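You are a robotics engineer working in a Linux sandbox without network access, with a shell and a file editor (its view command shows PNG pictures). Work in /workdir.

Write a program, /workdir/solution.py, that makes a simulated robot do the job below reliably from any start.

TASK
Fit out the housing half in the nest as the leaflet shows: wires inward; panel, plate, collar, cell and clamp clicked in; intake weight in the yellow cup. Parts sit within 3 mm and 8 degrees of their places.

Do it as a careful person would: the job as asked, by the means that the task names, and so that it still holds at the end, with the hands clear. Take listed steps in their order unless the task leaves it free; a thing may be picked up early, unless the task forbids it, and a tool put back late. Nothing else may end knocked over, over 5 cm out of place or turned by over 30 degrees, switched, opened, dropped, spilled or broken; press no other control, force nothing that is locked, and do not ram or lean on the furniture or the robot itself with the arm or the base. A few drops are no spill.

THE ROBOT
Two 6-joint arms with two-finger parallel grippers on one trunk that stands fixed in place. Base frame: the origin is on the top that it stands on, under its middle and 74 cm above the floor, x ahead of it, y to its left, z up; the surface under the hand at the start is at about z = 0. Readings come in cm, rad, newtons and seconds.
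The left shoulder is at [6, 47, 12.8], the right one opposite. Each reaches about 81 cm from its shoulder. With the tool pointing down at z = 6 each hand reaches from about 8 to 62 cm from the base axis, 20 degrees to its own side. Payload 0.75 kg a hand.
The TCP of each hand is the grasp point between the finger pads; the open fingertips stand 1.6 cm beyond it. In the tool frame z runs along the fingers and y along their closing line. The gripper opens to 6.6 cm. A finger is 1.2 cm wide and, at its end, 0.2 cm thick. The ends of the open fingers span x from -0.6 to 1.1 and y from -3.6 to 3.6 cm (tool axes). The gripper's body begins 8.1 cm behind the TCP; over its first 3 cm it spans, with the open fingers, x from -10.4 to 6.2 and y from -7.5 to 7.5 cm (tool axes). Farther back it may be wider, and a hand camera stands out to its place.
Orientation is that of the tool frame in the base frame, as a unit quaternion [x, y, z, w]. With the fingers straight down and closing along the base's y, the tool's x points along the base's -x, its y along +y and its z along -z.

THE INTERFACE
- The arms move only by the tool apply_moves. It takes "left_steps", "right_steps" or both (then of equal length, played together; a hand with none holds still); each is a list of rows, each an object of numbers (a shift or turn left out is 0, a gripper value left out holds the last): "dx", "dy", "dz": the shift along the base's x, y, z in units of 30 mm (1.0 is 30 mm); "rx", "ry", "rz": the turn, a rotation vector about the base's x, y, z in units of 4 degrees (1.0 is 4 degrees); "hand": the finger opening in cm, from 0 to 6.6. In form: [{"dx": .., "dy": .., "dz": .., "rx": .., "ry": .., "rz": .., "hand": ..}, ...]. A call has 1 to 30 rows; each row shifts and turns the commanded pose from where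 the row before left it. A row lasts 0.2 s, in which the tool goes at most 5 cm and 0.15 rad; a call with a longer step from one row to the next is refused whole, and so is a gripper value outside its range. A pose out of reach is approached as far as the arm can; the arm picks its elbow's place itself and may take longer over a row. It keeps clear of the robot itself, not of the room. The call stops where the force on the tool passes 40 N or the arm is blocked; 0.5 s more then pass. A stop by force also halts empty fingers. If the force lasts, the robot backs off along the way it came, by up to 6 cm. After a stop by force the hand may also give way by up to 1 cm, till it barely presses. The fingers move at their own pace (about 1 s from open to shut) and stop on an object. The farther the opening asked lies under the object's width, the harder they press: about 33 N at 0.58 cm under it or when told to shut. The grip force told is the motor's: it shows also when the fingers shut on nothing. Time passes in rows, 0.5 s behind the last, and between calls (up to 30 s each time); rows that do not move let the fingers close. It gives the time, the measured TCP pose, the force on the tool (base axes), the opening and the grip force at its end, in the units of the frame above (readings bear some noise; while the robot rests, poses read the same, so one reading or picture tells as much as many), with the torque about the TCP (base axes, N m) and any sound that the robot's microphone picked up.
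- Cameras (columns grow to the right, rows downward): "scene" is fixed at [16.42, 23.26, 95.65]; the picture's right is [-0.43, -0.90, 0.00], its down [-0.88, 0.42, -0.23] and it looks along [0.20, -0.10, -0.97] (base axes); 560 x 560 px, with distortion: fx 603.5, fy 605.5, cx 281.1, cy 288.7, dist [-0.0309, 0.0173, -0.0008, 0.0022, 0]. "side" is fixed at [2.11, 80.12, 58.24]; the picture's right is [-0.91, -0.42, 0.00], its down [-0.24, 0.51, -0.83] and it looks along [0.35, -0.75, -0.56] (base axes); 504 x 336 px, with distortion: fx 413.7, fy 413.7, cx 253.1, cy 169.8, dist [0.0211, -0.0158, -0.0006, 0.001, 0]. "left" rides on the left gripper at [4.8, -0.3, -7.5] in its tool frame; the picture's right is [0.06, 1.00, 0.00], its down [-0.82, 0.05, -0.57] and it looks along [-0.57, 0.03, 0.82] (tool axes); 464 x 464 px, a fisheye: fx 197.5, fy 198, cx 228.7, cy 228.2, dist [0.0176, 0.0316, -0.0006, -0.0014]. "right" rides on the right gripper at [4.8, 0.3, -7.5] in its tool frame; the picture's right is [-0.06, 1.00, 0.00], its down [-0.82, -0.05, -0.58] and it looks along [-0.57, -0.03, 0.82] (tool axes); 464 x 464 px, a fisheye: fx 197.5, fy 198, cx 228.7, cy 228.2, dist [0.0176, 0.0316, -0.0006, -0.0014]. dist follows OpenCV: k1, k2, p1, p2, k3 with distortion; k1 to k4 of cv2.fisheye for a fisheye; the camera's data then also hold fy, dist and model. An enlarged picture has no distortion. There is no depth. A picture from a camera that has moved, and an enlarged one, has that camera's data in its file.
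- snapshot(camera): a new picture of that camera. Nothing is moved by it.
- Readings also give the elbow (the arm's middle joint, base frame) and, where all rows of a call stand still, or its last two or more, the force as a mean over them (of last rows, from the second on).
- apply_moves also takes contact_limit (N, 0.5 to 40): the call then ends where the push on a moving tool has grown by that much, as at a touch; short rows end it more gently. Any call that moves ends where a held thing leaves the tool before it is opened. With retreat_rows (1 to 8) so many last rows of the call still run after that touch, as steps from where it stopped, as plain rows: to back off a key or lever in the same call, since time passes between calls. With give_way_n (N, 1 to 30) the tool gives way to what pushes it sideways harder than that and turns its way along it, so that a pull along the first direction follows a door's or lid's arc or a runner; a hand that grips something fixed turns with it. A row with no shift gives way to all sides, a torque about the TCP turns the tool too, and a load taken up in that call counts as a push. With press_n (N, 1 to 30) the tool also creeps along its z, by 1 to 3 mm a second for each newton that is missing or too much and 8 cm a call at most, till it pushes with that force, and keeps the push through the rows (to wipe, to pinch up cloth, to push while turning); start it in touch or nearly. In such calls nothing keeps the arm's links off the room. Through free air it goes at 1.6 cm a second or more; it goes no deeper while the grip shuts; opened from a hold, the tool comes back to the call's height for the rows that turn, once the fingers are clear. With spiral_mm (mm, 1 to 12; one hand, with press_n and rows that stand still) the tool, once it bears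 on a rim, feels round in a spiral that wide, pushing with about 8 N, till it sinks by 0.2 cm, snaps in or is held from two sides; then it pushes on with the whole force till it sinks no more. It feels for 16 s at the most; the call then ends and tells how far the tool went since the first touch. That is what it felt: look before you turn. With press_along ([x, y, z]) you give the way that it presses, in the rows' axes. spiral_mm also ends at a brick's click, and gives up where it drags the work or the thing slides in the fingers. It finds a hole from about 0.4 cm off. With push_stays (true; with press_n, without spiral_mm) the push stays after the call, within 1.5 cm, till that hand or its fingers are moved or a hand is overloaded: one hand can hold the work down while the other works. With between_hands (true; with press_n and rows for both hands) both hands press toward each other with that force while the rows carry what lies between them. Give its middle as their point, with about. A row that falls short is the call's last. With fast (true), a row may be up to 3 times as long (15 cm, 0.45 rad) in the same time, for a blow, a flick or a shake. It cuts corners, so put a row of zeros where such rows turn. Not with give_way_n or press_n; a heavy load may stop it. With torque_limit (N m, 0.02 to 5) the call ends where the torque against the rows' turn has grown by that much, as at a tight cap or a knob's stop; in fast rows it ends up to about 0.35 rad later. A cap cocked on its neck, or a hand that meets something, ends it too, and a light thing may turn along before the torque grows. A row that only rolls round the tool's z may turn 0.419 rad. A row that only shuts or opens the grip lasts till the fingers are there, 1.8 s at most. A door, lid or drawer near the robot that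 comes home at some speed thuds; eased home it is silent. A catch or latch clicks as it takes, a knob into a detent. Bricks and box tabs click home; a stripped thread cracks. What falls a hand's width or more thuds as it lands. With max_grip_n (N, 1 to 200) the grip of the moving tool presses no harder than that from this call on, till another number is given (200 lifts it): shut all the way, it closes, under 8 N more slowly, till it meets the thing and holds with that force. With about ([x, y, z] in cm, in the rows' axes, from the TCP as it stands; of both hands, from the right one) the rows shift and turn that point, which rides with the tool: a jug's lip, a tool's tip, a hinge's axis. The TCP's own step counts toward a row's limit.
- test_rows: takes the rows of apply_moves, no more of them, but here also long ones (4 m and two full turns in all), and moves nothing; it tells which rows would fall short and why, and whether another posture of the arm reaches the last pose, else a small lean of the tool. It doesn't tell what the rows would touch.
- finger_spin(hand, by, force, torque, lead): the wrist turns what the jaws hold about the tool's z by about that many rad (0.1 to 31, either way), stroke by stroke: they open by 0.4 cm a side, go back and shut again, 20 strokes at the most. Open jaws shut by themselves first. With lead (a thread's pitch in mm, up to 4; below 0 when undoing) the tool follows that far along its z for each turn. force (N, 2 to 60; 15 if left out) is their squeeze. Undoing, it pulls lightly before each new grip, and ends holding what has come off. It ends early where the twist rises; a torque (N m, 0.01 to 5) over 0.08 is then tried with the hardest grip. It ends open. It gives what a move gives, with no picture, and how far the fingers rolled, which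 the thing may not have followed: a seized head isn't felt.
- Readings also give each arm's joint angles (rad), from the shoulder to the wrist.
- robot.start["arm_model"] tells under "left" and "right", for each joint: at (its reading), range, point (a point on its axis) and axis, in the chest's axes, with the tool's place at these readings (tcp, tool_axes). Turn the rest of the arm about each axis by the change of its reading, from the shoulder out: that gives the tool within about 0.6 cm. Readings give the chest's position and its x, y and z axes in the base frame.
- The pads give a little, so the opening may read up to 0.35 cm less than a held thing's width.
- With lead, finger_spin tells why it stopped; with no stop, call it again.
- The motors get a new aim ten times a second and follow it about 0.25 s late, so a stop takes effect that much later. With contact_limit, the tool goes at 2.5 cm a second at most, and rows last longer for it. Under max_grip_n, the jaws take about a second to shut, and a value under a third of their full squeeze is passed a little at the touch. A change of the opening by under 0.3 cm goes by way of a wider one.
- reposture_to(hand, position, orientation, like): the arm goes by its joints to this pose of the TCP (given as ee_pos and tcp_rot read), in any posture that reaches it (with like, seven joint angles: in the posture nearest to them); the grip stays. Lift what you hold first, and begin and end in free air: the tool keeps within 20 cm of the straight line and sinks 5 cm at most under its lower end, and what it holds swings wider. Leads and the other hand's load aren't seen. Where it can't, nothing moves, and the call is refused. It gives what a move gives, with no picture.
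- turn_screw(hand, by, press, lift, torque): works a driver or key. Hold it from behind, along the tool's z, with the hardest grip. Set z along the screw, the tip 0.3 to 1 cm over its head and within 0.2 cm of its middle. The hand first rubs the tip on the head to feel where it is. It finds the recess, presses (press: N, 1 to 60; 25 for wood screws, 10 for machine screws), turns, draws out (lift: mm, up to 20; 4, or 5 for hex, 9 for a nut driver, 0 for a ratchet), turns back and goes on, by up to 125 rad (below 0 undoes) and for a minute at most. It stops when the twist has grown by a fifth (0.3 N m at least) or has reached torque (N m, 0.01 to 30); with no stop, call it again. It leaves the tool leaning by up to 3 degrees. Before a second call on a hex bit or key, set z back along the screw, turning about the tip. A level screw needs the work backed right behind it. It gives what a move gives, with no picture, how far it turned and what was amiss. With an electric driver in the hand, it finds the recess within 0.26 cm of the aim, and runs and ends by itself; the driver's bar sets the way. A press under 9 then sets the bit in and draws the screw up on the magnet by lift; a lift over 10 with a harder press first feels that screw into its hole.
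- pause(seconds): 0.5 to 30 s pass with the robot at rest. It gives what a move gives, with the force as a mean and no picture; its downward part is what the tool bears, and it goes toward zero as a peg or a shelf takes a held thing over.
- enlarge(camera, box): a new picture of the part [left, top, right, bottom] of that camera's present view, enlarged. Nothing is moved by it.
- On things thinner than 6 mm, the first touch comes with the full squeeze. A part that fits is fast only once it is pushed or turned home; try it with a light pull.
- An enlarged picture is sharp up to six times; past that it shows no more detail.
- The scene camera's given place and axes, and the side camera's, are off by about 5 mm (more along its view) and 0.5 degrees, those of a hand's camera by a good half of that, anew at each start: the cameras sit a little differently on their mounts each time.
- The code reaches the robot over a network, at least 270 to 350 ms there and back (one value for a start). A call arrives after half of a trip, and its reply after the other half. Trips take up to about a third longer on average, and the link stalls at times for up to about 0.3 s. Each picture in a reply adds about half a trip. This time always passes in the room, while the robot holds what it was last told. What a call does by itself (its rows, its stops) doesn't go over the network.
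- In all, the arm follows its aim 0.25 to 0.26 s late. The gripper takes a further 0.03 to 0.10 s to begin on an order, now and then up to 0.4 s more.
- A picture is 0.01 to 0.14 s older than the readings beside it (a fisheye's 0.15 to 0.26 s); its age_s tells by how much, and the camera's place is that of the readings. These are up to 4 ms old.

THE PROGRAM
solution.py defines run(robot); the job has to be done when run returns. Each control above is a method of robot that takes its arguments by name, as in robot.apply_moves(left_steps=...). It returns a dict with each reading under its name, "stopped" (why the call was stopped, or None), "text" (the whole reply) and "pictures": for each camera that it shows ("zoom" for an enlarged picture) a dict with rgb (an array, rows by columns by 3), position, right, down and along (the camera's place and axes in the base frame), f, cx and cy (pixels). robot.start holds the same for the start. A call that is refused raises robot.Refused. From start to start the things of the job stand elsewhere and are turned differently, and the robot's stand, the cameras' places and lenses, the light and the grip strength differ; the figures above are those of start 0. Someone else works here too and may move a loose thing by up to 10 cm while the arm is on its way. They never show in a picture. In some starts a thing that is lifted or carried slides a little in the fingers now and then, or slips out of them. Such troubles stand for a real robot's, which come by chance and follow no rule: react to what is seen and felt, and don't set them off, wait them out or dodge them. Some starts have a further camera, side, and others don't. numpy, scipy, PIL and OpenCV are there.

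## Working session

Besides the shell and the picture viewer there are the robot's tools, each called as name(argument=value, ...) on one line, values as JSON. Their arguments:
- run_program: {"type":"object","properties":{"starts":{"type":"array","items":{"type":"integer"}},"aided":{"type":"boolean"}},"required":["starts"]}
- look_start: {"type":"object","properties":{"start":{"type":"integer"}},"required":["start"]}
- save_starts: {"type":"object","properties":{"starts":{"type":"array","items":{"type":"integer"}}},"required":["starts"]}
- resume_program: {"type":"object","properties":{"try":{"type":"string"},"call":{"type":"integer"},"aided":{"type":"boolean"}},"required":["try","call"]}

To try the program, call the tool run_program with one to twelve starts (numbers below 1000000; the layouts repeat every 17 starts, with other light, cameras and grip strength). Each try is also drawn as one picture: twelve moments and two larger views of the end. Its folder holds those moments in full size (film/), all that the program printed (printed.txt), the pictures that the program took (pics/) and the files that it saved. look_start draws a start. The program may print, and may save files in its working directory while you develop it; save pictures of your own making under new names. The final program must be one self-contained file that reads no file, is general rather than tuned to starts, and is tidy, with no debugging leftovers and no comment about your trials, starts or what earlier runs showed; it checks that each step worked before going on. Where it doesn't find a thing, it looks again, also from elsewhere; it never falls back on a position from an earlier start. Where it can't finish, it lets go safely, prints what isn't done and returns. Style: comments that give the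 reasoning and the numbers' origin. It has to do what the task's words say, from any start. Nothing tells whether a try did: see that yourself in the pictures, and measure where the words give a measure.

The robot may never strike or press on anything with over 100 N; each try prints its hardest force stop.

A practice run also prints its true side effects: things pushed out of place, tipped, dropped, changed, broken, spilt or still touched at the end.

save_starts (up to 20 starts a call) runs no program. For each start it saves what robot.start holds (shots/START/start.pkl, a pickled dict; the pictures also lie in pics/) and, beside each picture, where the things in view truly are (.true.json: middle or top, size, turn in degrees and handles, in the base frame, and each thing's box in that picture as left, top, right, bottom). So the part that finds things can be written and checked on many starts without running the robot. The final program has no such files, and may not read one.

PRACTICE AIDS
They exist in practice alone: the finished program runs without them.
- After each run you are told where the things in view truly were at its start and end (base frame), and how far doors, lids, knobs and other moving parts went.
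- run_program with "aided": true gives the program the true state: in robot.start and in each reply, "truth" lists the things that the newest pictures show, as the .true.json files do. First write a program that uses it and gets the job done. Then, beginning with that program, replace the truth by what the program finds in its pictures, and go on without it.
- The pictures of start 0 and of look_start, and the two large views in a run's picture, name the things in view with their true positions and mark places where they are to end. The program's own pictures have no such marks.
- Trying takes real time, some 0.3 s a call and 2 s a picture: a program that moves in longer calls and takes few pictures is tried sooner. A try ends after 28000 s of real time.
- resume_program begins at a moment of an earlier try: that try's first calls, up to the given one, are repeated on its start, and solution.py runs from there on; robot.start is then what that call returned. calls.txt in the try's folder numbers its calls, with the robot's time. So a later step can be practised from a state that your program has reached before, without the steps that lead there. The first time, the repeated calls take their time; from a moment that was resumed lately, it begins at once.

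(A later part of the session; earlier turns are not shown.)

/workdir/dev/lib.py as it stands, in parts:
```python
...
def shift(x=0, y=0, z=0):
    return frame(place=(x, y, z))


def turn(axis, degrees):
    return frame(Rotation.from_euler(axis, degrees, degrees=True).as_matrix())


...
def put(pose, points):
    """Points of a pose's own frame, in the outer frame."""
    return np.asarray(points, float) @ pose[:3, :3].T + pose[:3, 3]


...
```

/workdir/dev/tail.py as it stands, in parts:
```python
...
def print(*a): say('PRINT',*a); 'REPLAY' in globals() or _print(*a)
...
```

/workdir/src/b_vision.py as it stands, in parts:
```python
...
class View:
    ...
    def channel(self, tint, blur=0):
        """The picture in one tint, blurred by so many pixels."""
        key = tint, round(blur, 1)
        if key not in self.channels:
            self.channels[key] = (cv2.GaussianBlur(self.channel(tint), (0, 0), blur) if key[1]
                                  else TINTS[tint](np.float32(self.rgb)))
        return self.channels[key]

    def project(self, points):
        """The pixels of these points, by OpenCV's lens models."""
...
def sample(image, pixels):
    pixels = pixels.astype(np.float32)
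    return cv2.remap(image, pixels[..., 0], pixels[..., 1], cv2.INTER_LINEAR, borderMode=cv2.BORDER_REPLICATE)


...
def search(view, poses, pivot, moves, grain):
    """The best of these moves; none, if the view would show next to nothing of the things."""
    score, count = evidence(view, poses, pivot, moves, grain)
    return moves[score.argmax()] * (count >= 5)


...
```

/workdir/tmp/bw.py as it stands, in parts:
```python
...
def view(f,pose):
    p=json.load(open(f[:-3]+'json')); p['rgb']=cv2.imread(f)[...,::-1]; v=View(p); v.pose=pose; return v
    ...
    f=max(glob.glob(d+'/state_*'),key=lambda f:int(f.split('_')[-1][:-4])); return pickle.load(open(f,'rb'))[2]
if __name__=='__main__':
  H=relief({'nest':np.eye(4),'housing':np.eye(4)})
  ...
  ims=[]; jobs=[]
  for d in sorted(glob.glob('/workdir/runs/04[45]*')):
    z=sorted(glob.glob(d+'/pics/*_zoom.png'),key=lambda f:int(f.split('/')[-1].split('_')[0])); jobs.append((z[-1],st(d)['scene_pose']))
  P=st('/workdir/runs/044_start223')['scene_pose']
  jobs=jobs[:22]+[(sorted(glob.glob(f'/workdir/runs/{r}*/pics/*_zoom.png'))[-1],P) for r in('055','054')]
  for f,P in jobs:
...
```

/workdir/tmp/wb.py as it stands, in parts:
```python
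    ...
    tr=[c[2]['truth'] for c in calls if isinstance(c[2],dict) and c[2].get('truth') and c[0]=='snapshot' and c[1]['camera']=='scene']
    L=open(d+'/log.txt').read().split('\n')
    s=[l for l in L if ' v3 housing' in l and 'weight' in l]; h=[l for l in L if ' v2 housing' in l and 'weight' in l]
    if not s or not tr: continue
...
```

View /workdir/tmp/a.png

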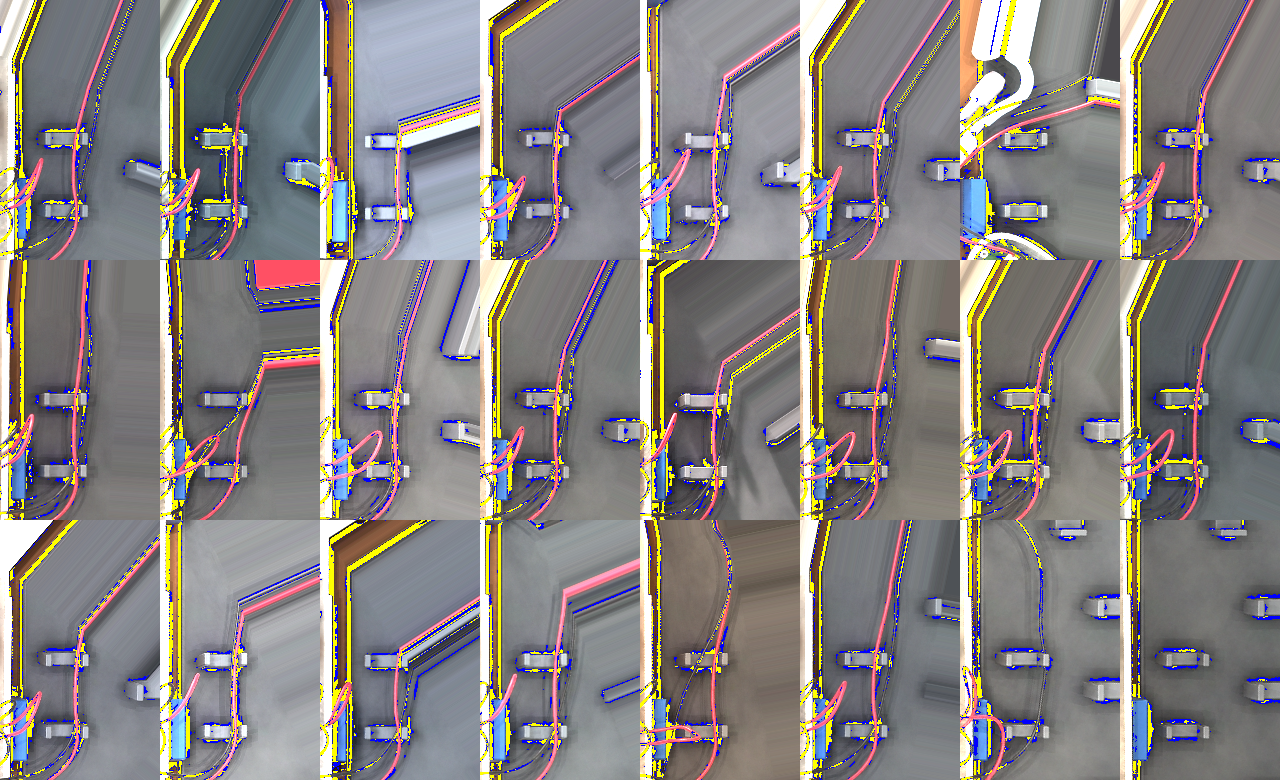

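```bash
cd /workdir && cat > tmp/rim.py <<'E'
import sys,re; sys.path.insert(0,'/workdir/tmp'); from bw import *
def dips(v,H):
    ys=np.arange(-9,-2,.04)
    rim=sample(v.channel('white'),v.project(put(H,[[[3.01,y,0] for y in ys]])))
    c=cv2.morphologyEx(rim,cv2.MORPH_CLOSE,np.ones((1,9))); r=(1-rim/c)[0]
    pk=[i for i in range(1,len(r)-1) if r[i]>.15 and r[i]>=r[i-1] and r[i]>r[i+1]]
    return int(np.median(rim)),[(round(float(ys[i]),1),round(float(r[i]),2)) for i in pk]
def hp(d):
    s=[l for l in open(d+'/log.txt') if ' v3 housing' in l and 'weight' in l]
    if not s: return None
    g=np.array(re.search(r'housing \S+ \[([^\]]*)\]',s[-1]).group(1).split(),float); return shift(*g[:3])@turn('z',g[5])
if __name__=='__main__':
  for d in sorted(glob.glob('/workdir/runs/04[45]*')):
    z=sorted(glob.glob(d+'/pics/*_zoom.png'),key=lambda f:int(f.split('/')[-1].split('_')[0]))
    if hp(d) is not None: v=view(z[-2],st(d)['scene_pose']); print(d[-3:],dips(v,hp(d)),dips(v,st(d)['poses']['housing']))
  S=st('/workdir/runs/044_start223')
  for r in('049','050','051','052','054','055'):
    z=sorted(glob.glob(f'/workdir/runs/{r}*/pics/*_zoom.png')); print(r,dips(view(z[-4 if r=='050' else -1],S['scene_pose']),S['poses']['housing']))
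E
python3 tmp/rim.py
```

```text
212 (203, [(-7.2, 0.73), (-6.6, 0.8)]) (194, [(-7.3, 0.7), (-7.2, 0.7), (-6.6, 0.81), (-6.5, 0.79)])
213 (152, [(-7.3, 0.68), (-6.8, 0.71), (-6.7, 0.75)]) (14, [(-8.3, 0.15), (-8.0, 0.17), (-7.7, 0.26), (-7.6, 0.48), (-7.5, 0.69), (-7.4, 0.92), (-7.3, 0.81), (-7.2, 0.46), (-6.9, 0.89), (-6.8, 0.79), (-6.6, 0.78), (-6.3, 0.56), (-6.2, 0.26), (-6.1, 0.28), (-6.0, 0.3), (-5.9, 0.4), (-5.6, 0.51), (-5.5, 0.27), (-5.4, 0.35), (-5.1, 0.34), (-5.0, 0.22), (-4.9, 0.76), (-4.8, 0.15), (-4.4, 0.22), (-2.9, 0.17), (-2.1, 0.17)])
214 (199, [(-8.5, 0.17), (-8.4, 0.16), (-8.4, 0.16), (-7.1, 0.6), (-6.4, 0.76), (-6.4, 0.66)]) (198, [(-8.6, 0.16), (-8.5, 0.18), (-8.4, 0.17), (-7.1, 0.58), (-6.5, 0.7)])
215 (216, [(-7.1, 0.72), (-6.7, 0.16), (-6.6, 0.8)]) (154, [(-7.3, 0.16), (-7.1, 0.53), (-6.6, 0.74), (-6.5, 0.68)])
216 (179, [(-8.9, 0.18), (-8.6, 0.18), (-8.2, 0.17), (-8.0, 0.18), (-7.8, 0.2), (-7.5, 0.16), (-7.1, 0.21), (-6.9, 0.64), (-6.6, 0.16), (-6.2, 0.68), (-6.1, 0.71), (-4.9, 0.25), (-4.8, 0.17), (-3.8, 0.17), (-3.1, 0.18)]) (69, [(-8.8, 0.24), (-8.7, 0.35), (-8.6, 0.22), (-8.4, 0.17), (-8.2, 0.3), (-8.1, 0.58), (-7.9, 0.54), (-7.8, 0.28), (-7.6, 0.4), (-7.5, 0.37), (-7.4, 0.19), (-7.2, 0.38), (-6.8, 0.63), (-6.6, 0.37), (-6.5, 0.3), (-6.4, 0.27), (-6.3, 0.22), (-6.1, 0.37), (-5.9, 0.22), (-5.8, 0.17), (-5.7, 0.26), (-5.2, 0.17), (-5.0, 0.33), (-4.8, 0.28), (-4.7, 0.2), (-4.6, 0.22), (-4.6, 0.21), (-4.3, 0.21), (-4.1, 0.25), (-3.9, 0.19), (-3.8, 0.15), (-3.6, 0.16), (-3.6, 0.26), (-3.2, 0.19), (-2.8, 0.28)])
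217 (209, [(-7.3, 0.7), (-6.5, 0.78)]) (207, [(-7.4, 0.73), (-7.3, 0.7), (-6.6, 0.92), (-6.5, 0.81)])
219 (195, [(-7.2, 0.72), (-6.7, 0.82), (-6.6, 0.79)]) (195, [(-7.2, 0.72), (-6.8, 0.83), (-6.7, 0.78)])
220 (174, [(-7.6, 0.7), (-6.7, 0.76)]) (154, [(-7.6, 0.57), (-6.7, 0.74)])
221 (193, [(-7.2, 0.75), (-7.1, 0.79), (-6.4, 0.86), (-6.3, 0.92)]) (190, [(-7.2, 0.79), (-7.1, 0.72), (-6.4, 0.94), (-6.3, 0.83)])
222 (219, [(-7.1, 0.71), (-6.4, 0.85), (-6.3, 0.87)]) (217, [(-7.1, 0.7), (-6.4, 0.79)])
223 (188, [(-7.4, 0.17), (-7.2, 0.72), (-6.4, 0.79)]) (10, [(-8.7, 0.24), (-8.5, 0.15), (-8.4, 0.29), (-8.2, 0.22), (-8.2, 0.26), (-8.0, 0.35), (-7.9, 0.37), (-7.8, 0.4), (-7.8, 0.37), (-7.6, 0.27), (-7.6, 0.17), (-7.5, 0.37), (-7.4, 0.23), (-7.3, 0.25), (-7.1, 0.97), (-7.0, 0.53), (-6.8, 0.43), (-6.7, 0.27), (-6.6, 0.59), (-6.4, 0.35), (-6.2, 0.23), (-6.2, 0.18), (-6.0, 0.65), (-5.9, 0.35), (-5.8, 0.54), (-5.7, 0.56), (-5.6, 0.34), (-5.5, 0.48), (-5.4, 0.44), (-5.3, 0.61), (-5.2, 0.58), (-5.1, 0.94), (-5.0, 0.84), (-5.0, 0.69), (-4.8, 0.87), (-4.7, 0.69), (-4.6, 0.44), (-4.5, 0.71), (-4.4, 0.64), (-4.3, 0.31), (-4.2, 0.34), (-4.1, 0.83), (-4.0, 0.51), (-3.8, 0.8), (-3.8, 0.61), (-3.7, 0.55), (-3.6, 0.72), (-3.5, 0.79), (-3.4, 0.67), (-3.3, 0.43), (-3.2, 0.95), (-3.1, 0.74), (-3.0, 0.44), (-2.9, 0.8), (-2.8, 0.75), (-2.8, 0.43), (-2.7, 0.38), (-2.6, 1.0), (-2.5, 0.77), (-2.4, 0.48), (-2.3, 0.53), (-2.2, 0.65), (-2.1, 0.63)])
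224 (143, [(-7.0, 0.69), (-7.0, 0.8), (-6.3, 0.85), (-6.2, 0.79)]) (146, [(-7.1, 0.71), (-6.3, 0.76), (-6.2, 0.78)])
225 (171, [(-7.1, 0.7), (-7.0, 0.71), (-6.4, 0.82), (-6.3, 0.78)]) (41, [(-8.9, 0.31), (-8.8, 0.57), (-8.6, 0.67), (-8.4, 0.82), (-8.2, 0.66), (-8.1, 0.83), (-7.9, 1.0), (-7.7, 0.94), (-7.6, 0.88), (-7.5, 0.81), (-7.4, 0.89), (-7.2, 0.99), (-7.0, 0.83), (-6.8, 0.84), (-6.7, 0.78), (-6.5, 0.95), (-6.4, 0.57), (-6.2, 0.92), (-6.0, 0.71), (-5.8, 0.53), (-5.8, 0.59), (-5.6, 0.87), (-5.5, 0.73), (-5.3, 0.57), (-5.1, 0.63), (-5.0, 0.4), (-4.8, 0.28), (-4.6, 0.28), (-4.4, 0.48), (-4.3, 0.42), (-4.1, 0.33), (-4.0, 0.2), (-3.9, 0.29), (-3.6, 0.22), (-3.4, 0.18), (-3.2, 0.27), (-3.1, 0.29), (-2.9, 0.2), (-2.7, 0.19), (-2.6, 0.25), (-2.4, 0.26)])
226 (172, [(-7.0, 0.64), (-6.4, 0.78)]) (19, [(-7.8, 0.15), (-7.7, 0.24), (-7.6, 0.17), (-7.3, 0.2), (-7.1, 0.57), (-6.9, 0.25), (-6.8, 0.22), (-6.5, 0.16), (-6.2, 0.17), (-6.1, 0.22), (-6.0, 0.26), (-5.6, 0.2), (-5.4, 0.17), (-5.3, 0.18), (-5.2, 0.68), (-5.0, 0.36), (-4.8, 0.26), (-3.1, 0.23), (-3.0, 0.17), (-3.0, 0.17), (-2.4, 0.17), (-2.3, 0.23), (-2.2, 0.2), (-2.1, 0.19)])
227 (175, [(-7.0, 0.71), (-6.4, 0.8)]) (12, [(-8.2, 0.21), (-7.8, 0.18), (-7.6, 0.35), (-7.5, 0.27), (-7.3, 0.3), (-7.2, 0.18), (-7.1, 0.26), (-6.9, 0.62), (-6.8, 0.32), (-6.6, 0.41), (-6.6, 0.44), (-6.2, 0.34), (-6.1, 0.2), (-6.0, 0.33), (-5.8, 0.43), (-5.6, 0.27), (-5.6, 0.36), (-5.5, 0.31), (-5.4, 0.45), (-5.3, 0.57), (-5.2, 0.49), (-5.1, 0.89), (-5.0, 0.54), (-4.9, 0.59), (-4.8, 0.61), (-4.7, 0.8), (-4.6, 0.52), (-4.5, 0.31), (-4.4, 0.18), (-4.2, 0.28), (-4.2, 0.42), (-4.1, 0.49), (-4.0, 0.28), (-3.9, 0.31), (-3.8, 0.41), (-3.7, 0.2), (-3.6, 0.25), (-3.6, 0.62), (-3.5, 0.27), (-3.4, 0.27), (-3.3, 0.44), (-3.1, 0.25), (-3.0, 0.47), (-3.0, 0.34), (-2.9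, 0.45), (-2.8, 0.4), (-2.6, 0.23), (-2.5, 0.27), (-2.4, 0.33), (-2.3, 0.18), (-2.2, 0.21), (-2.1, 0.17)])
228 (216, [(-7.3, 0.73), (-6.7, 0.81), (-6.6, 0.88)]) (142, [(-7.3, 0.57), (-7.2, 0.54), (-6.7, 0.68), (-6.6, 0.83), (-5.2, 0.16)])
229 (212, [(-9.0, 0.23), (-8.8, 0.21), (-8.6, 0.17), (-8.4, 0.23), (-8.0, 0.15), (-7.8, 0.18), (-7.6, 0.16), (-7.2, 0.71), (-6.8, 0.18), (-6.7, 0.74), (-6.6, 0.74), (-6.4, 0.16), (-5.4, 0.18), (-5.2, 0.15), (-4.8, 0.16), (-4.7, 0.17), (-4.6, 0.19), (-4.5, 0.19), (-4.4, 0.23), (-4.2, 0.26), (-3.9, 0.24), (-3.7, 0.18), (-3.6, 0.18), (-3.5, 0.16), (-3.4, 0.15), (-3.1, 0.19), (-2.9, 0.2), (-2.7, 0.25), (-2.1, 0.19)]) (31, [(-7.2, 0.4), (-7.0, 0.23), (-6.9, 0.17), (-6.8, 0.16), (-6.5, 0.18), (-5.0, 0.49), (-4.6, 0.34), (-4.5, 0.23), (-3.8, 0.16), (-3.6, 0.19), (-3.2, 0.17), (-3.1, 0.17), (-2.4, 0.64)])
230 (183, [(-7.1, 0.66), (-6.4, 0.76), (-6.3, 0.73)]) (146, [(-8.4, 0.23), (-7.1, 0.53), (-6.4, 0.67), (-6.3, 0.69)])
231 (144, [(-7.8, 0.16), (-6.9, 0.54), (-6.1, 0.6), (-6.0, 0.61)]) (154, [(-8.9, 0.17), (-6.9, 0.56), (-6.1, 0.62)])
232 (182, [(-6.8, 0.77), (-6.4, 0.82)]) (113, [(-8.9, 0.5), (-8.8, 0.25), (-8.6, 0.53), (-8.4, 0.54), (-8.3, 0.71), (-8.2, 0.52), (-8.0, 0.28), (-7.8, 0.56), (-7.6, 0.57), (-7.5, 0.45), (-7.4, 0.23), (-7.0, 0.43), (-6.7, 0.42), (-6.4, 0.59), (-6.3, 0.68), (-6.1, 0.32), (-6.0, 0.15), (-5.6, 0.17), (-5.4, 0.25), (-4.8, 0.19)])
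233 (198, [(-7.2, 0.73), (-6.5, 0.78)]) (192, [(-7.3, 0.67), (-6.5, 0.78)])
234 (114, [(-8.4, 0.17), (-8.3, 0.17), (-7.9, 0.17), (-7.8, 0.18), (-7.4, 0.52), (-6.9, 0.61), (-6.8, 0.62), (-5.9, 0.23), (-5.6, 0.15), (-4.0, 0.16), (-2.5, 0.16), (-2.1, 0.15)]) (100, [(-8.9, 0.23), (-8.3, 0.19), (-8.2, 0.18), (-7.3, 0.36), (-6.8, 0.53), (-6.8, 0.52), (-6.5, 0.16), (-6.4, 0.18), (-6.3, 0.16), (-5.9, 0.19), (-5.8, 0.25), (-5.5, 0.18), (-4.9, 0.16), (-3.9, 0.2), (-2.9, 0.15), (-2.4, 0.16), (-2.3, 0.16)])
049 (96, [(-9.0, 0.38), (-8.7, 0.41), (-8.6, 0.4), (-8.5, 0.27), (-8.4, 0.31), (-8.1, 0.51), (-7.9, 0.54), (-7.8, 0.22), (-7.7, 0.29), (-7.6, 0.46), (-7.5, 0.19), (-7.3, 0.42), (-7.2, 0.25), (-7.1, 0.38), (-7.0, 0.22), (-6.8, 0.27), (-6.8, 0.39), (-6.5, 0.35), (-6.4, 0.32), (-6.2, 0.49), (-6.1, 0.24), (-6.0, 0.26), (-5.9, 0.4), (-5.7, 0.32), (-5.6, 0.39), (-5.5, 0.17), (-5.4, 0.41), (-5.3, 0.26), (-5.2, 0.28), (-5.1, 0.26), (-5.0, 0.15), (-4.8, 0.3), (-4.8, 0.29), (-4.6, 0.36), (-4.3, 0.48), (-4.2, 0.43), (-4.0, 0.25), (-3.7, 0.23), (-3.6, 0.24), (-3.4, 0.37), (-3.3, 0.21), (-3.2, 0.31), (-3.1, 0.2), (-2.9, 0.23), (-2.8, 0.16), (-2.6, 0.24), (-2.3, 0.27), (-2.1, 0.19)])
050 (16, [(-9.0, 0.44), (-8.9, 0.5), (-8.7, 0.57), (-8.6, 0.7), (-8.5, 0.68), (-8.4, 0.35), (-8.3, 0.62), (-8.2, 0.49), (-8.1, 0.42), (-8.0, 0.51), (-7.8, 0.59), (-7.8, 0.57), (-7.6, 0.21), (-7.6, 0.46), (-7.5, 0.48), (-7.4, 0.41), (-7.3, 0.39), (-7.2, 0.16), (-7.1, 0.66), (-7.0, 0.68), (-6.9, 0.16), (-6.8, 0.56), (-6.7, 0.55), (-6.6, 0.55), (-6.5, 0.44), (-6.4, 0.28), (-6.3, 0.43), (-6.2, 0.32), (-6.1, 0.35), (-6.0, 0.6), (-6.0, 0.4), (-5.8, 0.47), (-5.8, 0.69), (-5.6, 0.39), (-5.6, 0.47), (-5.5, 0.24), (-5.4, 0.4), (-5.3, 0.62), (-5.1, 0.66), (-5.0, 0.6), (-4.9, 0.72), (-4.8, 0.94), (-4.7, 0.27), (-4.6, 0.84), (-4.5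, 0.66), (-4.4, 0.32), (-4.3, 0.69), (-4.2, 0.47), (-4.1, 0.76), (-3.9, 0.41), (-3.8, 0.59), (-3.8, 0.17), (-3.6, 0.5), (-3.6, 0.33), (-3.4, 0.63), (-3.4, 0.84), (-3.3, 0.33), (-3.2, 0.77), (-3.1, 0.46), (-3.0, 0.64), (-2.9, 0.73), (-2.8, 0.2), (-2.7, 0.92), (-2.6, 0.54), (-2.5, 0.45), (-2.4, 0.68), (-2.3, 0.42), (-2.2, 0.96), (-2.1, 0.45)])
051 (20, [(-9.0, 0.44), (-8.9, 0.3), (-8.8, 0.2), (-8.7, 0.37), (-8.6, 0.65), (-8.5, 0.66), (-8.4, 0.5), (-8.3, 0.56), (-8.2, 0.54), (-8.1, 0.58), (-8.0, 0.33), (-7.9, 0.17), (-7.8, 0.39), (-7.8, 0.51), (-7.6, 0.42), (-7.6, 0.43), (-7.5, 0.39), (-7.4, 0.46), (-7.3, 0.42), (-7.2, 0.22), (-7.1, 0.64), (-7.0, 0.73), (-6.9, 0.4), (-6.8, 0.58), (-6.7, 0.53), (-6.6, 0.54), (-6.5, 0.44), (-6.4, 0.33), (-6.3, 0.57), (-6.2, 0.45), (-6.1, 0.28), (-6.0, 0.58), (-6.0, 0.41), (-5.8, 0.47), (-5.8, 0.77), (-5.7, 0.31), (-5.6, 0.73), (-5.5, 0.37), (-5.3, 0.56), (-5.1, 0.46), (-5.0, 0.72), (-4.9, 0.48), (-4.4, 0.4), (-4.1, 0.34), (-3.9, 0.16), (-3.8, 0.52), (-3.8, 0.5), (-3.6, 0.29), (-3.4, 0.19), (-3.2, 0.54), (-3.1, 0.37), (-3.0, 0.49), (-2.9, 0.59), (-2.7, 0.66), (-2.6, 0.44), (-2.5, 0.56), (-2.4, 0.76), (-2.3, 0.35), (-2.2, 0.47), (-2.1, 0.5)])
052 (125, [(-8.2, 0.18), (-7.0, 0.16), (-6.3, 0.2), (-5.3, 0.17), (-5.2, 0.19), (-4.8, 0.17), (-4.6, 0.2), (-4.4, 0.18), (-4.3, 0.17), (-4.1, 0.24), (-3.2, 0.23)])
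054 (17, [(-8.2, 0.22), (-8.0, 0.2), (-6.9, 0.17), (-6.3, 0.18), (-5.7, 0.18), (-5.5, 0.17), (-5.4, 0.22), (-5.1, 0.3), (-5.0, 0.33), (-4.9, 0.31), (-4.8, 0.26), (-4.8, 0.19), (-4.6, 0.16), (-4.2, 0.15), (-3.5, 0.3), (-3.4, 0.26), (-3.3, 0.22), (-3.2, 0.24), (-3.1, 0.22), (-3.0, 0.17), (-2.9, 0.34), (-2.8, 0.33), (-2.7, 0.23), (-2.6, 0.16), (-2.6, 0.29), (-2.4, 0.31), (-2.4, 0.34), (-2.2, 0.36), (-2.2, 0.52), (-2.1, 0.51)])
055 (18, [(-8.9, 0.26), (-8.6, 0.36), (-8.4, 0.25), (-8.4, 0.57), (-8.3, 0.5), (-8.2, 0.35), (-8.1, 0.29), (-8.0, 0.55), (-7.9, 0.27), (-7.8, 0.44), (-7.7, 0.35), (-7.6, 0.35), (-7.5, 0.4), (-7.4, 0.28), (-7.3, 0.47), (-7.2, 0.57), (-7.2, 0.31), (-7.0, 0.3), (-7.0, 0.33), (-6.8, 0.25), (-6.8, 0.29), (-6.7, 0.31), (-6.6, 0.37), (-6.5, 0.38), (-6.3, 0.41), (-6.2, 0.66), (-6.1, 0.29), (-6.0, 0.27), (-5.9, 0.41), (-5.8, 0.25), (-5.7, 0.52), (-5.6, 0.21), (-5.5, 0.42), (-5.4, 0.74), (-5.3, 0.42), (-5.2, 0.47), (-5.0, 0.88), (-5.0, 0.94), (-4.9, 0.5), (-4.8, 0.74), (-4.7, 0.71), (-4.6, 0.62), (-4.5, 0.83), (-4.4, 0.5), (-4.3, 0.68), (-4.2, 0.31), (-4.1, 0.64), (-4.0, 0.89), (-3.9, 0.22), (-3.8, 0.81), (-3.7, 0.49), (-3.6, 0.53), (-3.5, 0.66), (-3.3, 0.82), (-3.2, 0.46), (-3.1, 0.42), (-3.0, 0.75), (-2.9, 0.25), (-2.8, 0.33), (-2.8, 0.62), (-2.6, 0.41), (-2.6, 0.75), (-2.4, 0.47), (-2.4, 0.49), (-2.2, 0.37), (-2.2, 0.49), (-2.1, 0.24)])
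```

```bash
cd /workdir && wc -l src/*.py && cat src/g_job.py
```

```text
    80 src/a_geom.py
   337 src/b_vision.py
   216 src/c_models.py
   295 src/d_arm.py
   358 src/e_look.py
   212 src/f_hands.py
   418 src/g_job.py
  1916 total


# ---------------------------------------------------------------- the job
# The table beside the board, where the housing came from, is free for standing the clamp up.
SPARE = shift(-7, 21, TABLE)
PINCHES = 4  # one draws in the whole bow of the lamp's wires; the others are for what it misses


class Job(Hands):
    """The leaflet's steps. Each can be taken up again from whatever state a mishap has left."""

    def __init__(self, robot):
        super().__init__(robot)
        self.undone = list(ORDER)
        self.again = 0    # how often the present step has gone wrong
        self.pinches = 0  # how often wires have been drawn in

    def begin(self):
        """Find the nest, and let each hand learn its camera's place and its own error over the bare board."""
        self.park(self.right)
        self.park(self.left)
        self.find_nest()
        self.find('housing')
        for arm, y in ((self.right, -7), (self.left, -3)):
            arm.move(hand(-9, 2 * y + 15 * (arm is self.left), 20), hand(-9, y, 6.5), speed=15, wobble=1.3)
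            self.calibrate(arm)
            self.look(arm)
            if arm is self.right:
                self.park(arm)
        self.withdraw(self.left)

    def homes(self, name):
        """Where a part can be put to be taken afresh, each with a cost."""
        if name == 'clamp':
            # It is stood up a quarter turn at a time. On its side, its back is to face away from the nest.
            feet, _, side, back = CLAMP_RESTS
            return [(cost, SPARE @ turn('z', yaw) @ way @ turn('z', end))
                    for cost, way in ((0, feet), (8, side), (16, back)) for yaw in (-40, 0, 40) for end in (0, 180)]
        if name == 'pump':
            # One that has rolled far is rolled back in stages.
            return [(abs(roll) / 5, CRADLES[name] @ turn('y', roll)) for roll in (0, -30, 30, -60, 60)]
        if name in OVALS:
            # Once the panel is fitted, its cradle serves the plate too. Where the hand has no room to slant, an oval is
            # first laid on the table beside the tray, which is just within its wires' reach.
            cradles = [(0, CRADLES[name])] + [(1, CRADLES['panel'])] * ('panel' in self.inside)
            beside = [(8, shift(7.5, 14.4, TABLE + .35) @ turn('x', tilt)) for tilt in (90, -90)]
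            return cradles + beside + self.flat_spots(name)
        return [(0, CRADLES[name])]

    def flat_spots(self, name):
        """The three nearest places where an oval can lie flat with room for a finger at each end."""
        pose, heights, found = self.poses[name], self.relief(name), []
        flat = levelled(pose, 0) @ turn('x', 90 * np.sign(pose[2, 1]))
        for move in sorted(lattice([3, 3, 0, 0, 0, 0], [.6] * 6), key=np.linalg.norm)[9:]:
            under = heights_over(heights, corners_of(name, twist(move) @ flat))
            spot = shift(*move[:2], .07 - under.min()) @ flat
            # Nothing stands higher under it than what bears most of it.
            even = np.quantile(under, .35) < under.min() + .1
            if even and room(heights, hand(*spot[:3, 3], heading(spot) + 90), OPEN + .6) > .2:
                found.append((12 + np.linalg.norm(move), spot))
        return found[:3]

    def handy(self, name):
        """Whether a part lies so that it can be taken with its usual hold."""
        pose, hold = self.poses[name], USUAL[name]
        arm, tool = self.right if name == 'collar' else self.left, pose @ hold.grip
        if name in ('pump', 'collar'):
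            # Both hands have to fit, and the tube must not be strained.
            cm, degrees = apart(pose, CRADLES[name])
            return degrees < 5 and cm < .5 or degrees < 16 and cm < 1.5 and arm.reaches(raised(tool, 2.2))
        return (pose[2, 2] > np.cos(np.radians(25)) and room(self.relief(name), tool, hold.width + 1.4) > .05
                and arm.reaches(tool) and arm.reaches(shift(z=4.5) @ tool) and (name != 'clamp' or arm.clears(tool, 8)))

    def present(self, name):
        """Find a part if it is not known, and put it back the right way up if it lies awkwardly."""
        for _ in range(4):
            if name not in self.poses:
                self.find(name)
            pose = self.poses[name]
            if name in ('cell', 'collar'):
                # Round, so any side may count as the top.
                self.poses[name] = pose @ turn('x', -np.degrees(np.arctan2(pose[2, 1], pose[2, 2])))
            if name == 'clamp' and abs(heading(pose)) > 90:
                # Alike from both ends, so the nearer way round will do.
                self.poses[name] = pose @ turn('z', 180)
            if name in OVALS and (np.array(apart(pose, self.place(name))) < [.8, 20]).all():
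                # It has dropped into its slot, which hides its lower half but squares it up.
                self.poses[name] = shift(z=.3) @ self.place(name)
            if self.handy(name):
                return
            self.shift_part(name, self.homes(name))
        raise Trouble(f'the {name} will not lie so that it can be taken')

    def fetch(self, arm, name, *heights):
        """Have a part in this hand, with its usual hold."""
        if arm.held != name:
            self.present(name)
            if (self.again or 'housing' not in self.level) and not any(other.held for other in self.arms):
                # A mishap, or putting it right, may have pulled at the housing by the wires.
                self.seat_housing()
            for other in self.arms:
                if other is not arm and not other.held:
                    self.park(other)
            self.pick(arm, name, USUAL[name], *heights)

    def click(self, arm):
        """A part snaps in under some 5 N; the second push is for one that rubs. An oval may be rolled unseen in the
        fingers by more than the 8 degrees that its catches take, so it is also rocked both ways."""
        name = arm.held
        if 'panel' not in self.inside:
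            # Whatever popped before is left to the inspection.
            self.left.popped = self.right.popped = False
        for newtons, roll in [(9, 0), (14, 0)] + [(9, 8), (9, -8)] * (name in OVALS):
            if not arm.snapped:
                arm.press(self.over(arm, 0, roll=roll), newtons)
        if not arm.snapped:
            raise Trouble(f'the {name} did not click in')
        self.inside.add(name)
        self.heed_pop('panel')
        self.let_go(arm)
        self.heed_pop(name)
        if name not in self.inside:
            raise Trouble(f'the {name} has sprung out again')

    def heed_pop(self, suspect):
        """A pop tells that a part has sprung out, but not which. As the fingers open, it is the one that they held.
        At other times it is the panel, the only one that slack wires can get under."""
        if suspect in self.inside and (self.left.popped or self.right.popped):
            self.left.popped = self.right.popped = False
            self.inside.remove(suspect)
            self.poses[suspect] = self.place(suspect)

    def housing_sits(self, pose, cm=.25):
        """No end of it rides on a stop, and its seats are so near to their places. Each push turns it a little
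        in the nest, so till the last part is in, only barrel and handle count."""
        middle, ends = [(0, 0, 0), (-6, 0, 0)], [(0, -10, 0), (0, 10, 0), (-13, 8, 0)]
        seats = np.array(middle + [PLACES[name][:3, 3] for name in self.inside] * ('plate' in self.inside))
        off = np.linalg.norm((put(pose, seats) - seats)[:, :2], axis=1)
        return off.max() < cm and put(pose, middle + ends)[:, 2].max() < .35

    def check_housing(self):
        """A look from the left hand, which leaves the housing's height open. At the end it is stricter than the
        inspection by the half millimetre that the two may differ."""
        arm = self.left
        if distance(arm.pose, shift(-3)) > 16:
            arm.move(hand(-5, 3, 7, -40), speed=12)
        self.level.discard('housing')
        self.see(arm, 'housing')
        if self.housing_sits(self.poses['housing'], .2 if 'plate' in self.inside else .25):
            self.expect('housing', levelled(self.poses['housing'], 0))
        return 'housing' in self.level

    def housing_hold(self):
        """The usual hold, unless a fall has left a stop under a finger: then a shallower one, or one along the handle."""
        usual, heights = USUAL['housing'], relief({'nest': np.eye(4)})
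        grips = [usual.grip @ shift(along, 0, -up) for along in (0, -1.3, 1.3, 2.6) for up in (0, .25, .5)]
        free = [grip for grip in grips if all(room(heights, self.poses['housing'] @ grip, gap) > 0 for gap in (1.5, 3, 4))]
        return usual._replace(grip=(free + grips)[0])

    def seat_housing(self):
        """A push can drive the light housing up the stops' chamfers, so this is done again after each part."""
        arm = self.left
        if not arm.held:
            if 'housing' not in self.poses:
                self.find('housing')
            near = distance(self.poses['housing'], PLACES['housing']) < 1.5
            if near and self.check_housing():
                return
            self.pick(arm, 'housing', self.housing_hold(), (4, 2.5) if near else (8, 2.5), 2.5)
        cm, degrees = apart(arm.pose @ arm.in_hand, PLACES['housing'])
        if cm < 1 and degrees < 4:
            self.carry([arm], .6, [.6], [.4])
            self.bring([arm], (.3,))
        else:
            self.carry([arm], 4.5, [4.5], [3])
            self.bring([arm], (2.2, 1.5), .15)
        arm.move(self.over(arm, 0), speed=3, wobble=1)
        self.let_go(arm, 2)
        self.poses['housing'] = self.last['housing']
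        if not self.check_housing():
            raise Trouble('the housing does not sit in the nest')

    def seat(self, name, clear, way, heights, looks=(2.2,), onward=()):
        """Fetch a part, carry it along a way, lower it by these heights, and click it in. The way clears the housing's
        rim and what is fitted; the last height leaves the part just over its catches. A white part's way ends
        outside the housing, over the brown board, where a slide in the fingers shows; from there it goes `onward`."""
        arm = self.left
        if name not in self.inside:
            self.fetch(arm, name, looks)
            self.carry([arm], clear, *way)
            if onward:
                self.see(arm, name)
                arm.move(*(self.over(arm, *point) for point in onward), speed=6, wobble=1.3)
            self.bring([arm], heights)
            self.click(arm)

    def seat_cell(self):
        self.seat('cell', 4, ([4], [2.5]), (1.6, .8))

    def seat_collar(self):
        """A short tube ties the collar to the pump, so a hand takes each and they travel together."""
        left, right = self.arms
        if 'collar' not in self.inside:
            if not (left.held and right.held):
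                self.put_back()
                self.present('pump')
                self.last['collar'] = self.poses['pump'] @ inv(CRADLES['pump']) @ CRADLES['collar']
                self.present('collar')
                self.fetch(left, 'pump')
                right.move(shift(0, -14, 11) @ CRADLES['collar'] @ USUAL['collar'].grip, speed=15)
                self.pick(right, 'collar', USUAL['collar'])
            self.forget('weight')
            self.carry(self.arms, 5, [5], [2.8])
            self.bring(self.arms, (1.8, .9))
            self.click(right)
        if right.pose[1, 3] > -20:
            right.move(shift(0, -10, 8) @ right.pose)
        self.park(right)

    def lies(self, pose, name, cm):
        """Whether a pose is so near to a thing's place. Of the 3 mm and 8 degrees allowed, some is kept for the look."""
        return (np.array(apart(pose, self.place(name))) < [cm, 6]).all()

    def lay(self, name, limits, gap):
        """A part that does not click is looked at, and lifted into its place again till it lies near enough to it.
        Each look has its own limit (cm)."""
        arm = self.left
        for cm in limits:
            if name not in self.poses or self.look(arm, name)[name] < SEEN:
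                self.forget(name)
                self.find(name)
            pose = self.poses[name]
            if name == 'weight':
                # Round, so any side may count as the top. On the board it lies as high as in the cup.
                self.poses[name] = pose @ turn('y', np.degrees(np.arctan2(pose[2, 0], pose[2, 2])))
                if pose[2, 3] < PLACES[name][2, 3] + .35:
                    self.expect(name, levelled(self.poses[name], PLACES[name][2, 3]))
            if self.lies(self.poses[name], name, cm):
                return self.park(self.right)
            arm = self.shift_part(name, [(0, self.place(name))], gap)
            self.expect(name, self.place(name))
        raise Trouble(f'the {name} does not lie in its place')

    def seat_pump(self):
        """The fingers don't fit into the pump's box, so it is let go 6 mm over its bed."""
        arm = self.left
        if 'pump' not in self.inside:
            if arm.held:
                self.bring([arm], (.6,))
                self.let_go(arm)
                self.expect('pump', self.place('pump'))
            self.lay('pump', [.28] * 4, .6)
            self.forget('pump')
            self.inside.add('pump')

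    def seat_clamp(self):
        self.seat('clamp', 6, ([6], [3.2]), (2.2, 1), looks=(6, 2.5))

    def seat_weight(self):
        """The weight hangs on the collar's stiff tube, which carries it over the cup. So it is only lifted if it has
        come down beside its place. The tube may spring it back, so the limit grows to just under the inspection's."""
        arm = self.left
        self.expect('weight', PLACES['weight'])
        arm.move(shift(z=2) @ arm.pose, shift(z=4) @ PLACES['weight'] @ USUAL['weight'].grip, wobble=1.3, gap=4)
        self.lay('weight', (.2, .22, .24, .24), .1)

    def seat_panel(self):
        """The lamp's wires lie behind the pump's cradle and would catch on its horns. The panel rises as the cell's
        wires slacken, and goes 2.5 cm too far, so that they are drawn over the horns and come down by the housing.
        The cell's wires have 11 cm to spare, which would fall across the slot; so the panel comes down over the pump,
        6 cm farther in, and lays them there."""
        inward = [9, 0, -6], [4.2, 0, -6], [3.5, 0, -2]
        self.seat('panel', 3.2, ([7, 7], [9, 2], [7, -2.5, 2]), (1, .5), onward=(*inward, [2]))

    def seat_plate(self):
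        """Its wires are nearly stretched. Should it not go in, they are drawn inward all the same."""
        inward = ([7, 0, 4], [3.5, 0, 3]) if self.again else ([3.5],)
        self.seat('plate', 3.5, ([3.5, 0, -2.3],), (1, .5), onward=(*inward, [2]))

    def tuck_wires(self):
        """Slack that has stayed on the tray is drawn into the housing, where it stays as it is laid."""
        while self.pinches < PINCHES and (stray := self.stray_wire()):
            self.pinches += 1
            self.draw_in(stray)

    def draw_in(self, stray):
        """Pinch the wires at one of these points and lay them across the barrel."""
        arm, heights = self.left, relief(self.resting())
        gap, gaps = 3.2, np.linspace(0, 3.6, 7)

        def lowest(x, y, spare):
            tool = hand(x, y, 0, 90, 20)
            return shift(z=spare - min(room(heights, shift(y=aside) @ tool, way) for way in gaps for aside in (-.4, .4))) @ tool

        # The black wire lies up to 1.5 cm inside the red one, and the inner finger has to stay outside the rim.
        pinches = {(x, y): lowest(max(x - .4, 5.3), y, .25) for x, y in stray}
        # Best is where the fingers get low and the wires are well out, and of those places the one between the cell's
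        # saddles: from there the whole bow comes in, and the fingers sweep the motor's loop in too.
        x, y = min(pinches, key=lambda at: pinches[at][2, 3] - min(at[0], 6) + .2 * abs(at[1] - CRADLES['cell'][1, 3]))
        arm.move(shift(z=8) @ pinches[x, y], shift(z=5) @ pinches[x, y], gap=gap, speed=15, wobble=1.3)
        self.look(arm)
        settle({arm: pinches[x, y]}, .25, 1)
        try:
            arm.fingers(0)
            if arm.gap > .4:
                raise Trouble('the fingers have met more than wires')
            # Taken no farther than its mirror image in the line between its ends (x = 1.5), a wire cannot go taut.
            # It springs back by 1 cm, which leaves it inside the near rim. The way clears the clamp by 6 mm.
            inner = max(3 - x, -3.6)
            arm.move(*(hand(across, y, 2.2, 90, 20) for across in (x - 1, inner + .5)), lowest(inner, y, .4), speed=4)
        finally:
            arm.fingers(gap)
        self.withdraw(arm)

    def put_back(self):
        """Return what is held to where it can be taken afresh. The light collar cannot drag the pump far."""
        arms = [arm for arm in self.arms if arm.held]
        names = [arm.held for arm in arms]
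        if names == ['collar'] and arms[0].goal is None and distance(arms[0].pose, CRADLES['collar']) > 3.5:
            self.lower(arms[0])
        elif arms:
            usual = dict(CRADLES, clamp=SPARE @ CLAMP_RESTS[0])
            self.set_down({arm: usual[arm.held] if arm.goal is None else arm.goal for arm in arms})
        for name in names + ['collar'] * ('pump' in names):
            self.forget(name)

    def recover(self):
        """After a mishap, see what is still in the fingers. One that has failed three times is put back, for a new hold."""
        for arm in self.arms:
            if arm.held:
                arm.fingers(0)
                if not arm.grips():
                    # What has fallen may have dragged its partner along.
                    if arm.held in ('pump', 'collar'):
                        self.forget('pump')
                        self.forget('collar')
                    self.let_go(arm)
            elif arm.pose[2, 3] < 4:
                self.withdraw(arm)
        stays = self.left.held == 'housing' or self.left.held == 'pump' and 'collar' in self.inside
        if self.again % 3 == 0 and not stays or any(arm.held and arm.goal is not None for arm in self.arms):
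            self.put_back()
        if not self.right.held:
            self.park(self.right)
        if 'housing' in self.last and 'housing' not in self.poses:
            self.seat_housing()

    def inspect(self):
        """What has sprung out, or is not in its place as the scene camera shows it, is marked to be done anew."""
        seen = self.survey()
        self.heed_pop('panel')
        # The pump has play in its box, and the clamp could not have clicked in over it anywhere else.
        wrong = {name for name in seen if name != 'pump' and seen[name][1] < SEEN} | {'panel'} - self.inside
        self.poses['housing'] = seen['housing'][0]
        if not self.housing_sits(self.poses['housing']):
            wrong.add('housing')
        if not self.lies(seen['weight'][0], 'weight', .25):
            wrong.add('weight')
        if self.stray_wire():
            wrong.add('wires')
        for name in wrong & self.inside:
            self.inside.remove(name)
            self.last[name] = self.place(name)
        self.undone = [name for name in ORDER if name in wrong]

    def finish(self):
        """Leave nothing in the fingers, and the hands clear."""
        for arm in self.arms[::-1]:
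            if arm.held:
                self.lower(arm)
        for arm in self.arms[::-1]:
            self.park(arm)


# The leaflet's order. Pump and collar are one picture there; the collar clicks first, while the pump can still follow.
# Each part goes in with its wires facing inward; their slack can follow only once both ends are seated.
ORDER = 'housing', 'cell', 'collar', 'pump', 'clamp', 'weight', 'panel', 'plate', 'wires'
STEPS = dict(housing=[Job.seat_housing], cell=[Job.seat_cell, Job.seat_housing], collar=[Job.seat_collar],
             pump=[Job.seat_pump, Job.seat_housing], clamp=[Job.seat_clamp, Job.seat_housing], weight=[Job.seat_weight],
             panel=[Job.seat_panel], plate=[Job.seat_plate], wires=[Job.tuck_wires])
ATTEMPTS = 9  # three tries with each of three holds


def attempt(job, step):
    """Whether a step got done, at the first go or after recovering from its mishaps."""
    for job.again in range(ATTEMPTS):
        try:
            if job.again:
                job.recover()
            step(job)
            return True
        except (Trouble, job.robot.Refused) as trouble:
            print(f'{step.__name__}: {trouble}')
    return False


def work(job):
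    """Whether the job got done and passed its inspection. What fails that is done anew, three times at the most."""
    if attempt(job, Job.begin):
        for _ in range(4):
            while job.undone:
                if not all(attempt(job, step) for step in STEPS[job.undone[0]]):
                    return False
                job.undone.pop(0)
            if not attempt(job, Job.inspect):
                return False
            if not job.undone:
                return True
    return False


def run(robot):
    job, done = Job(robot), False
    try:
        done = work(job)
    finally:
        attempt(job, Job.finish)
        print('Done.' if done else 'Not done: ' + ', '.join(job.undone or ['the last inspection']))
```

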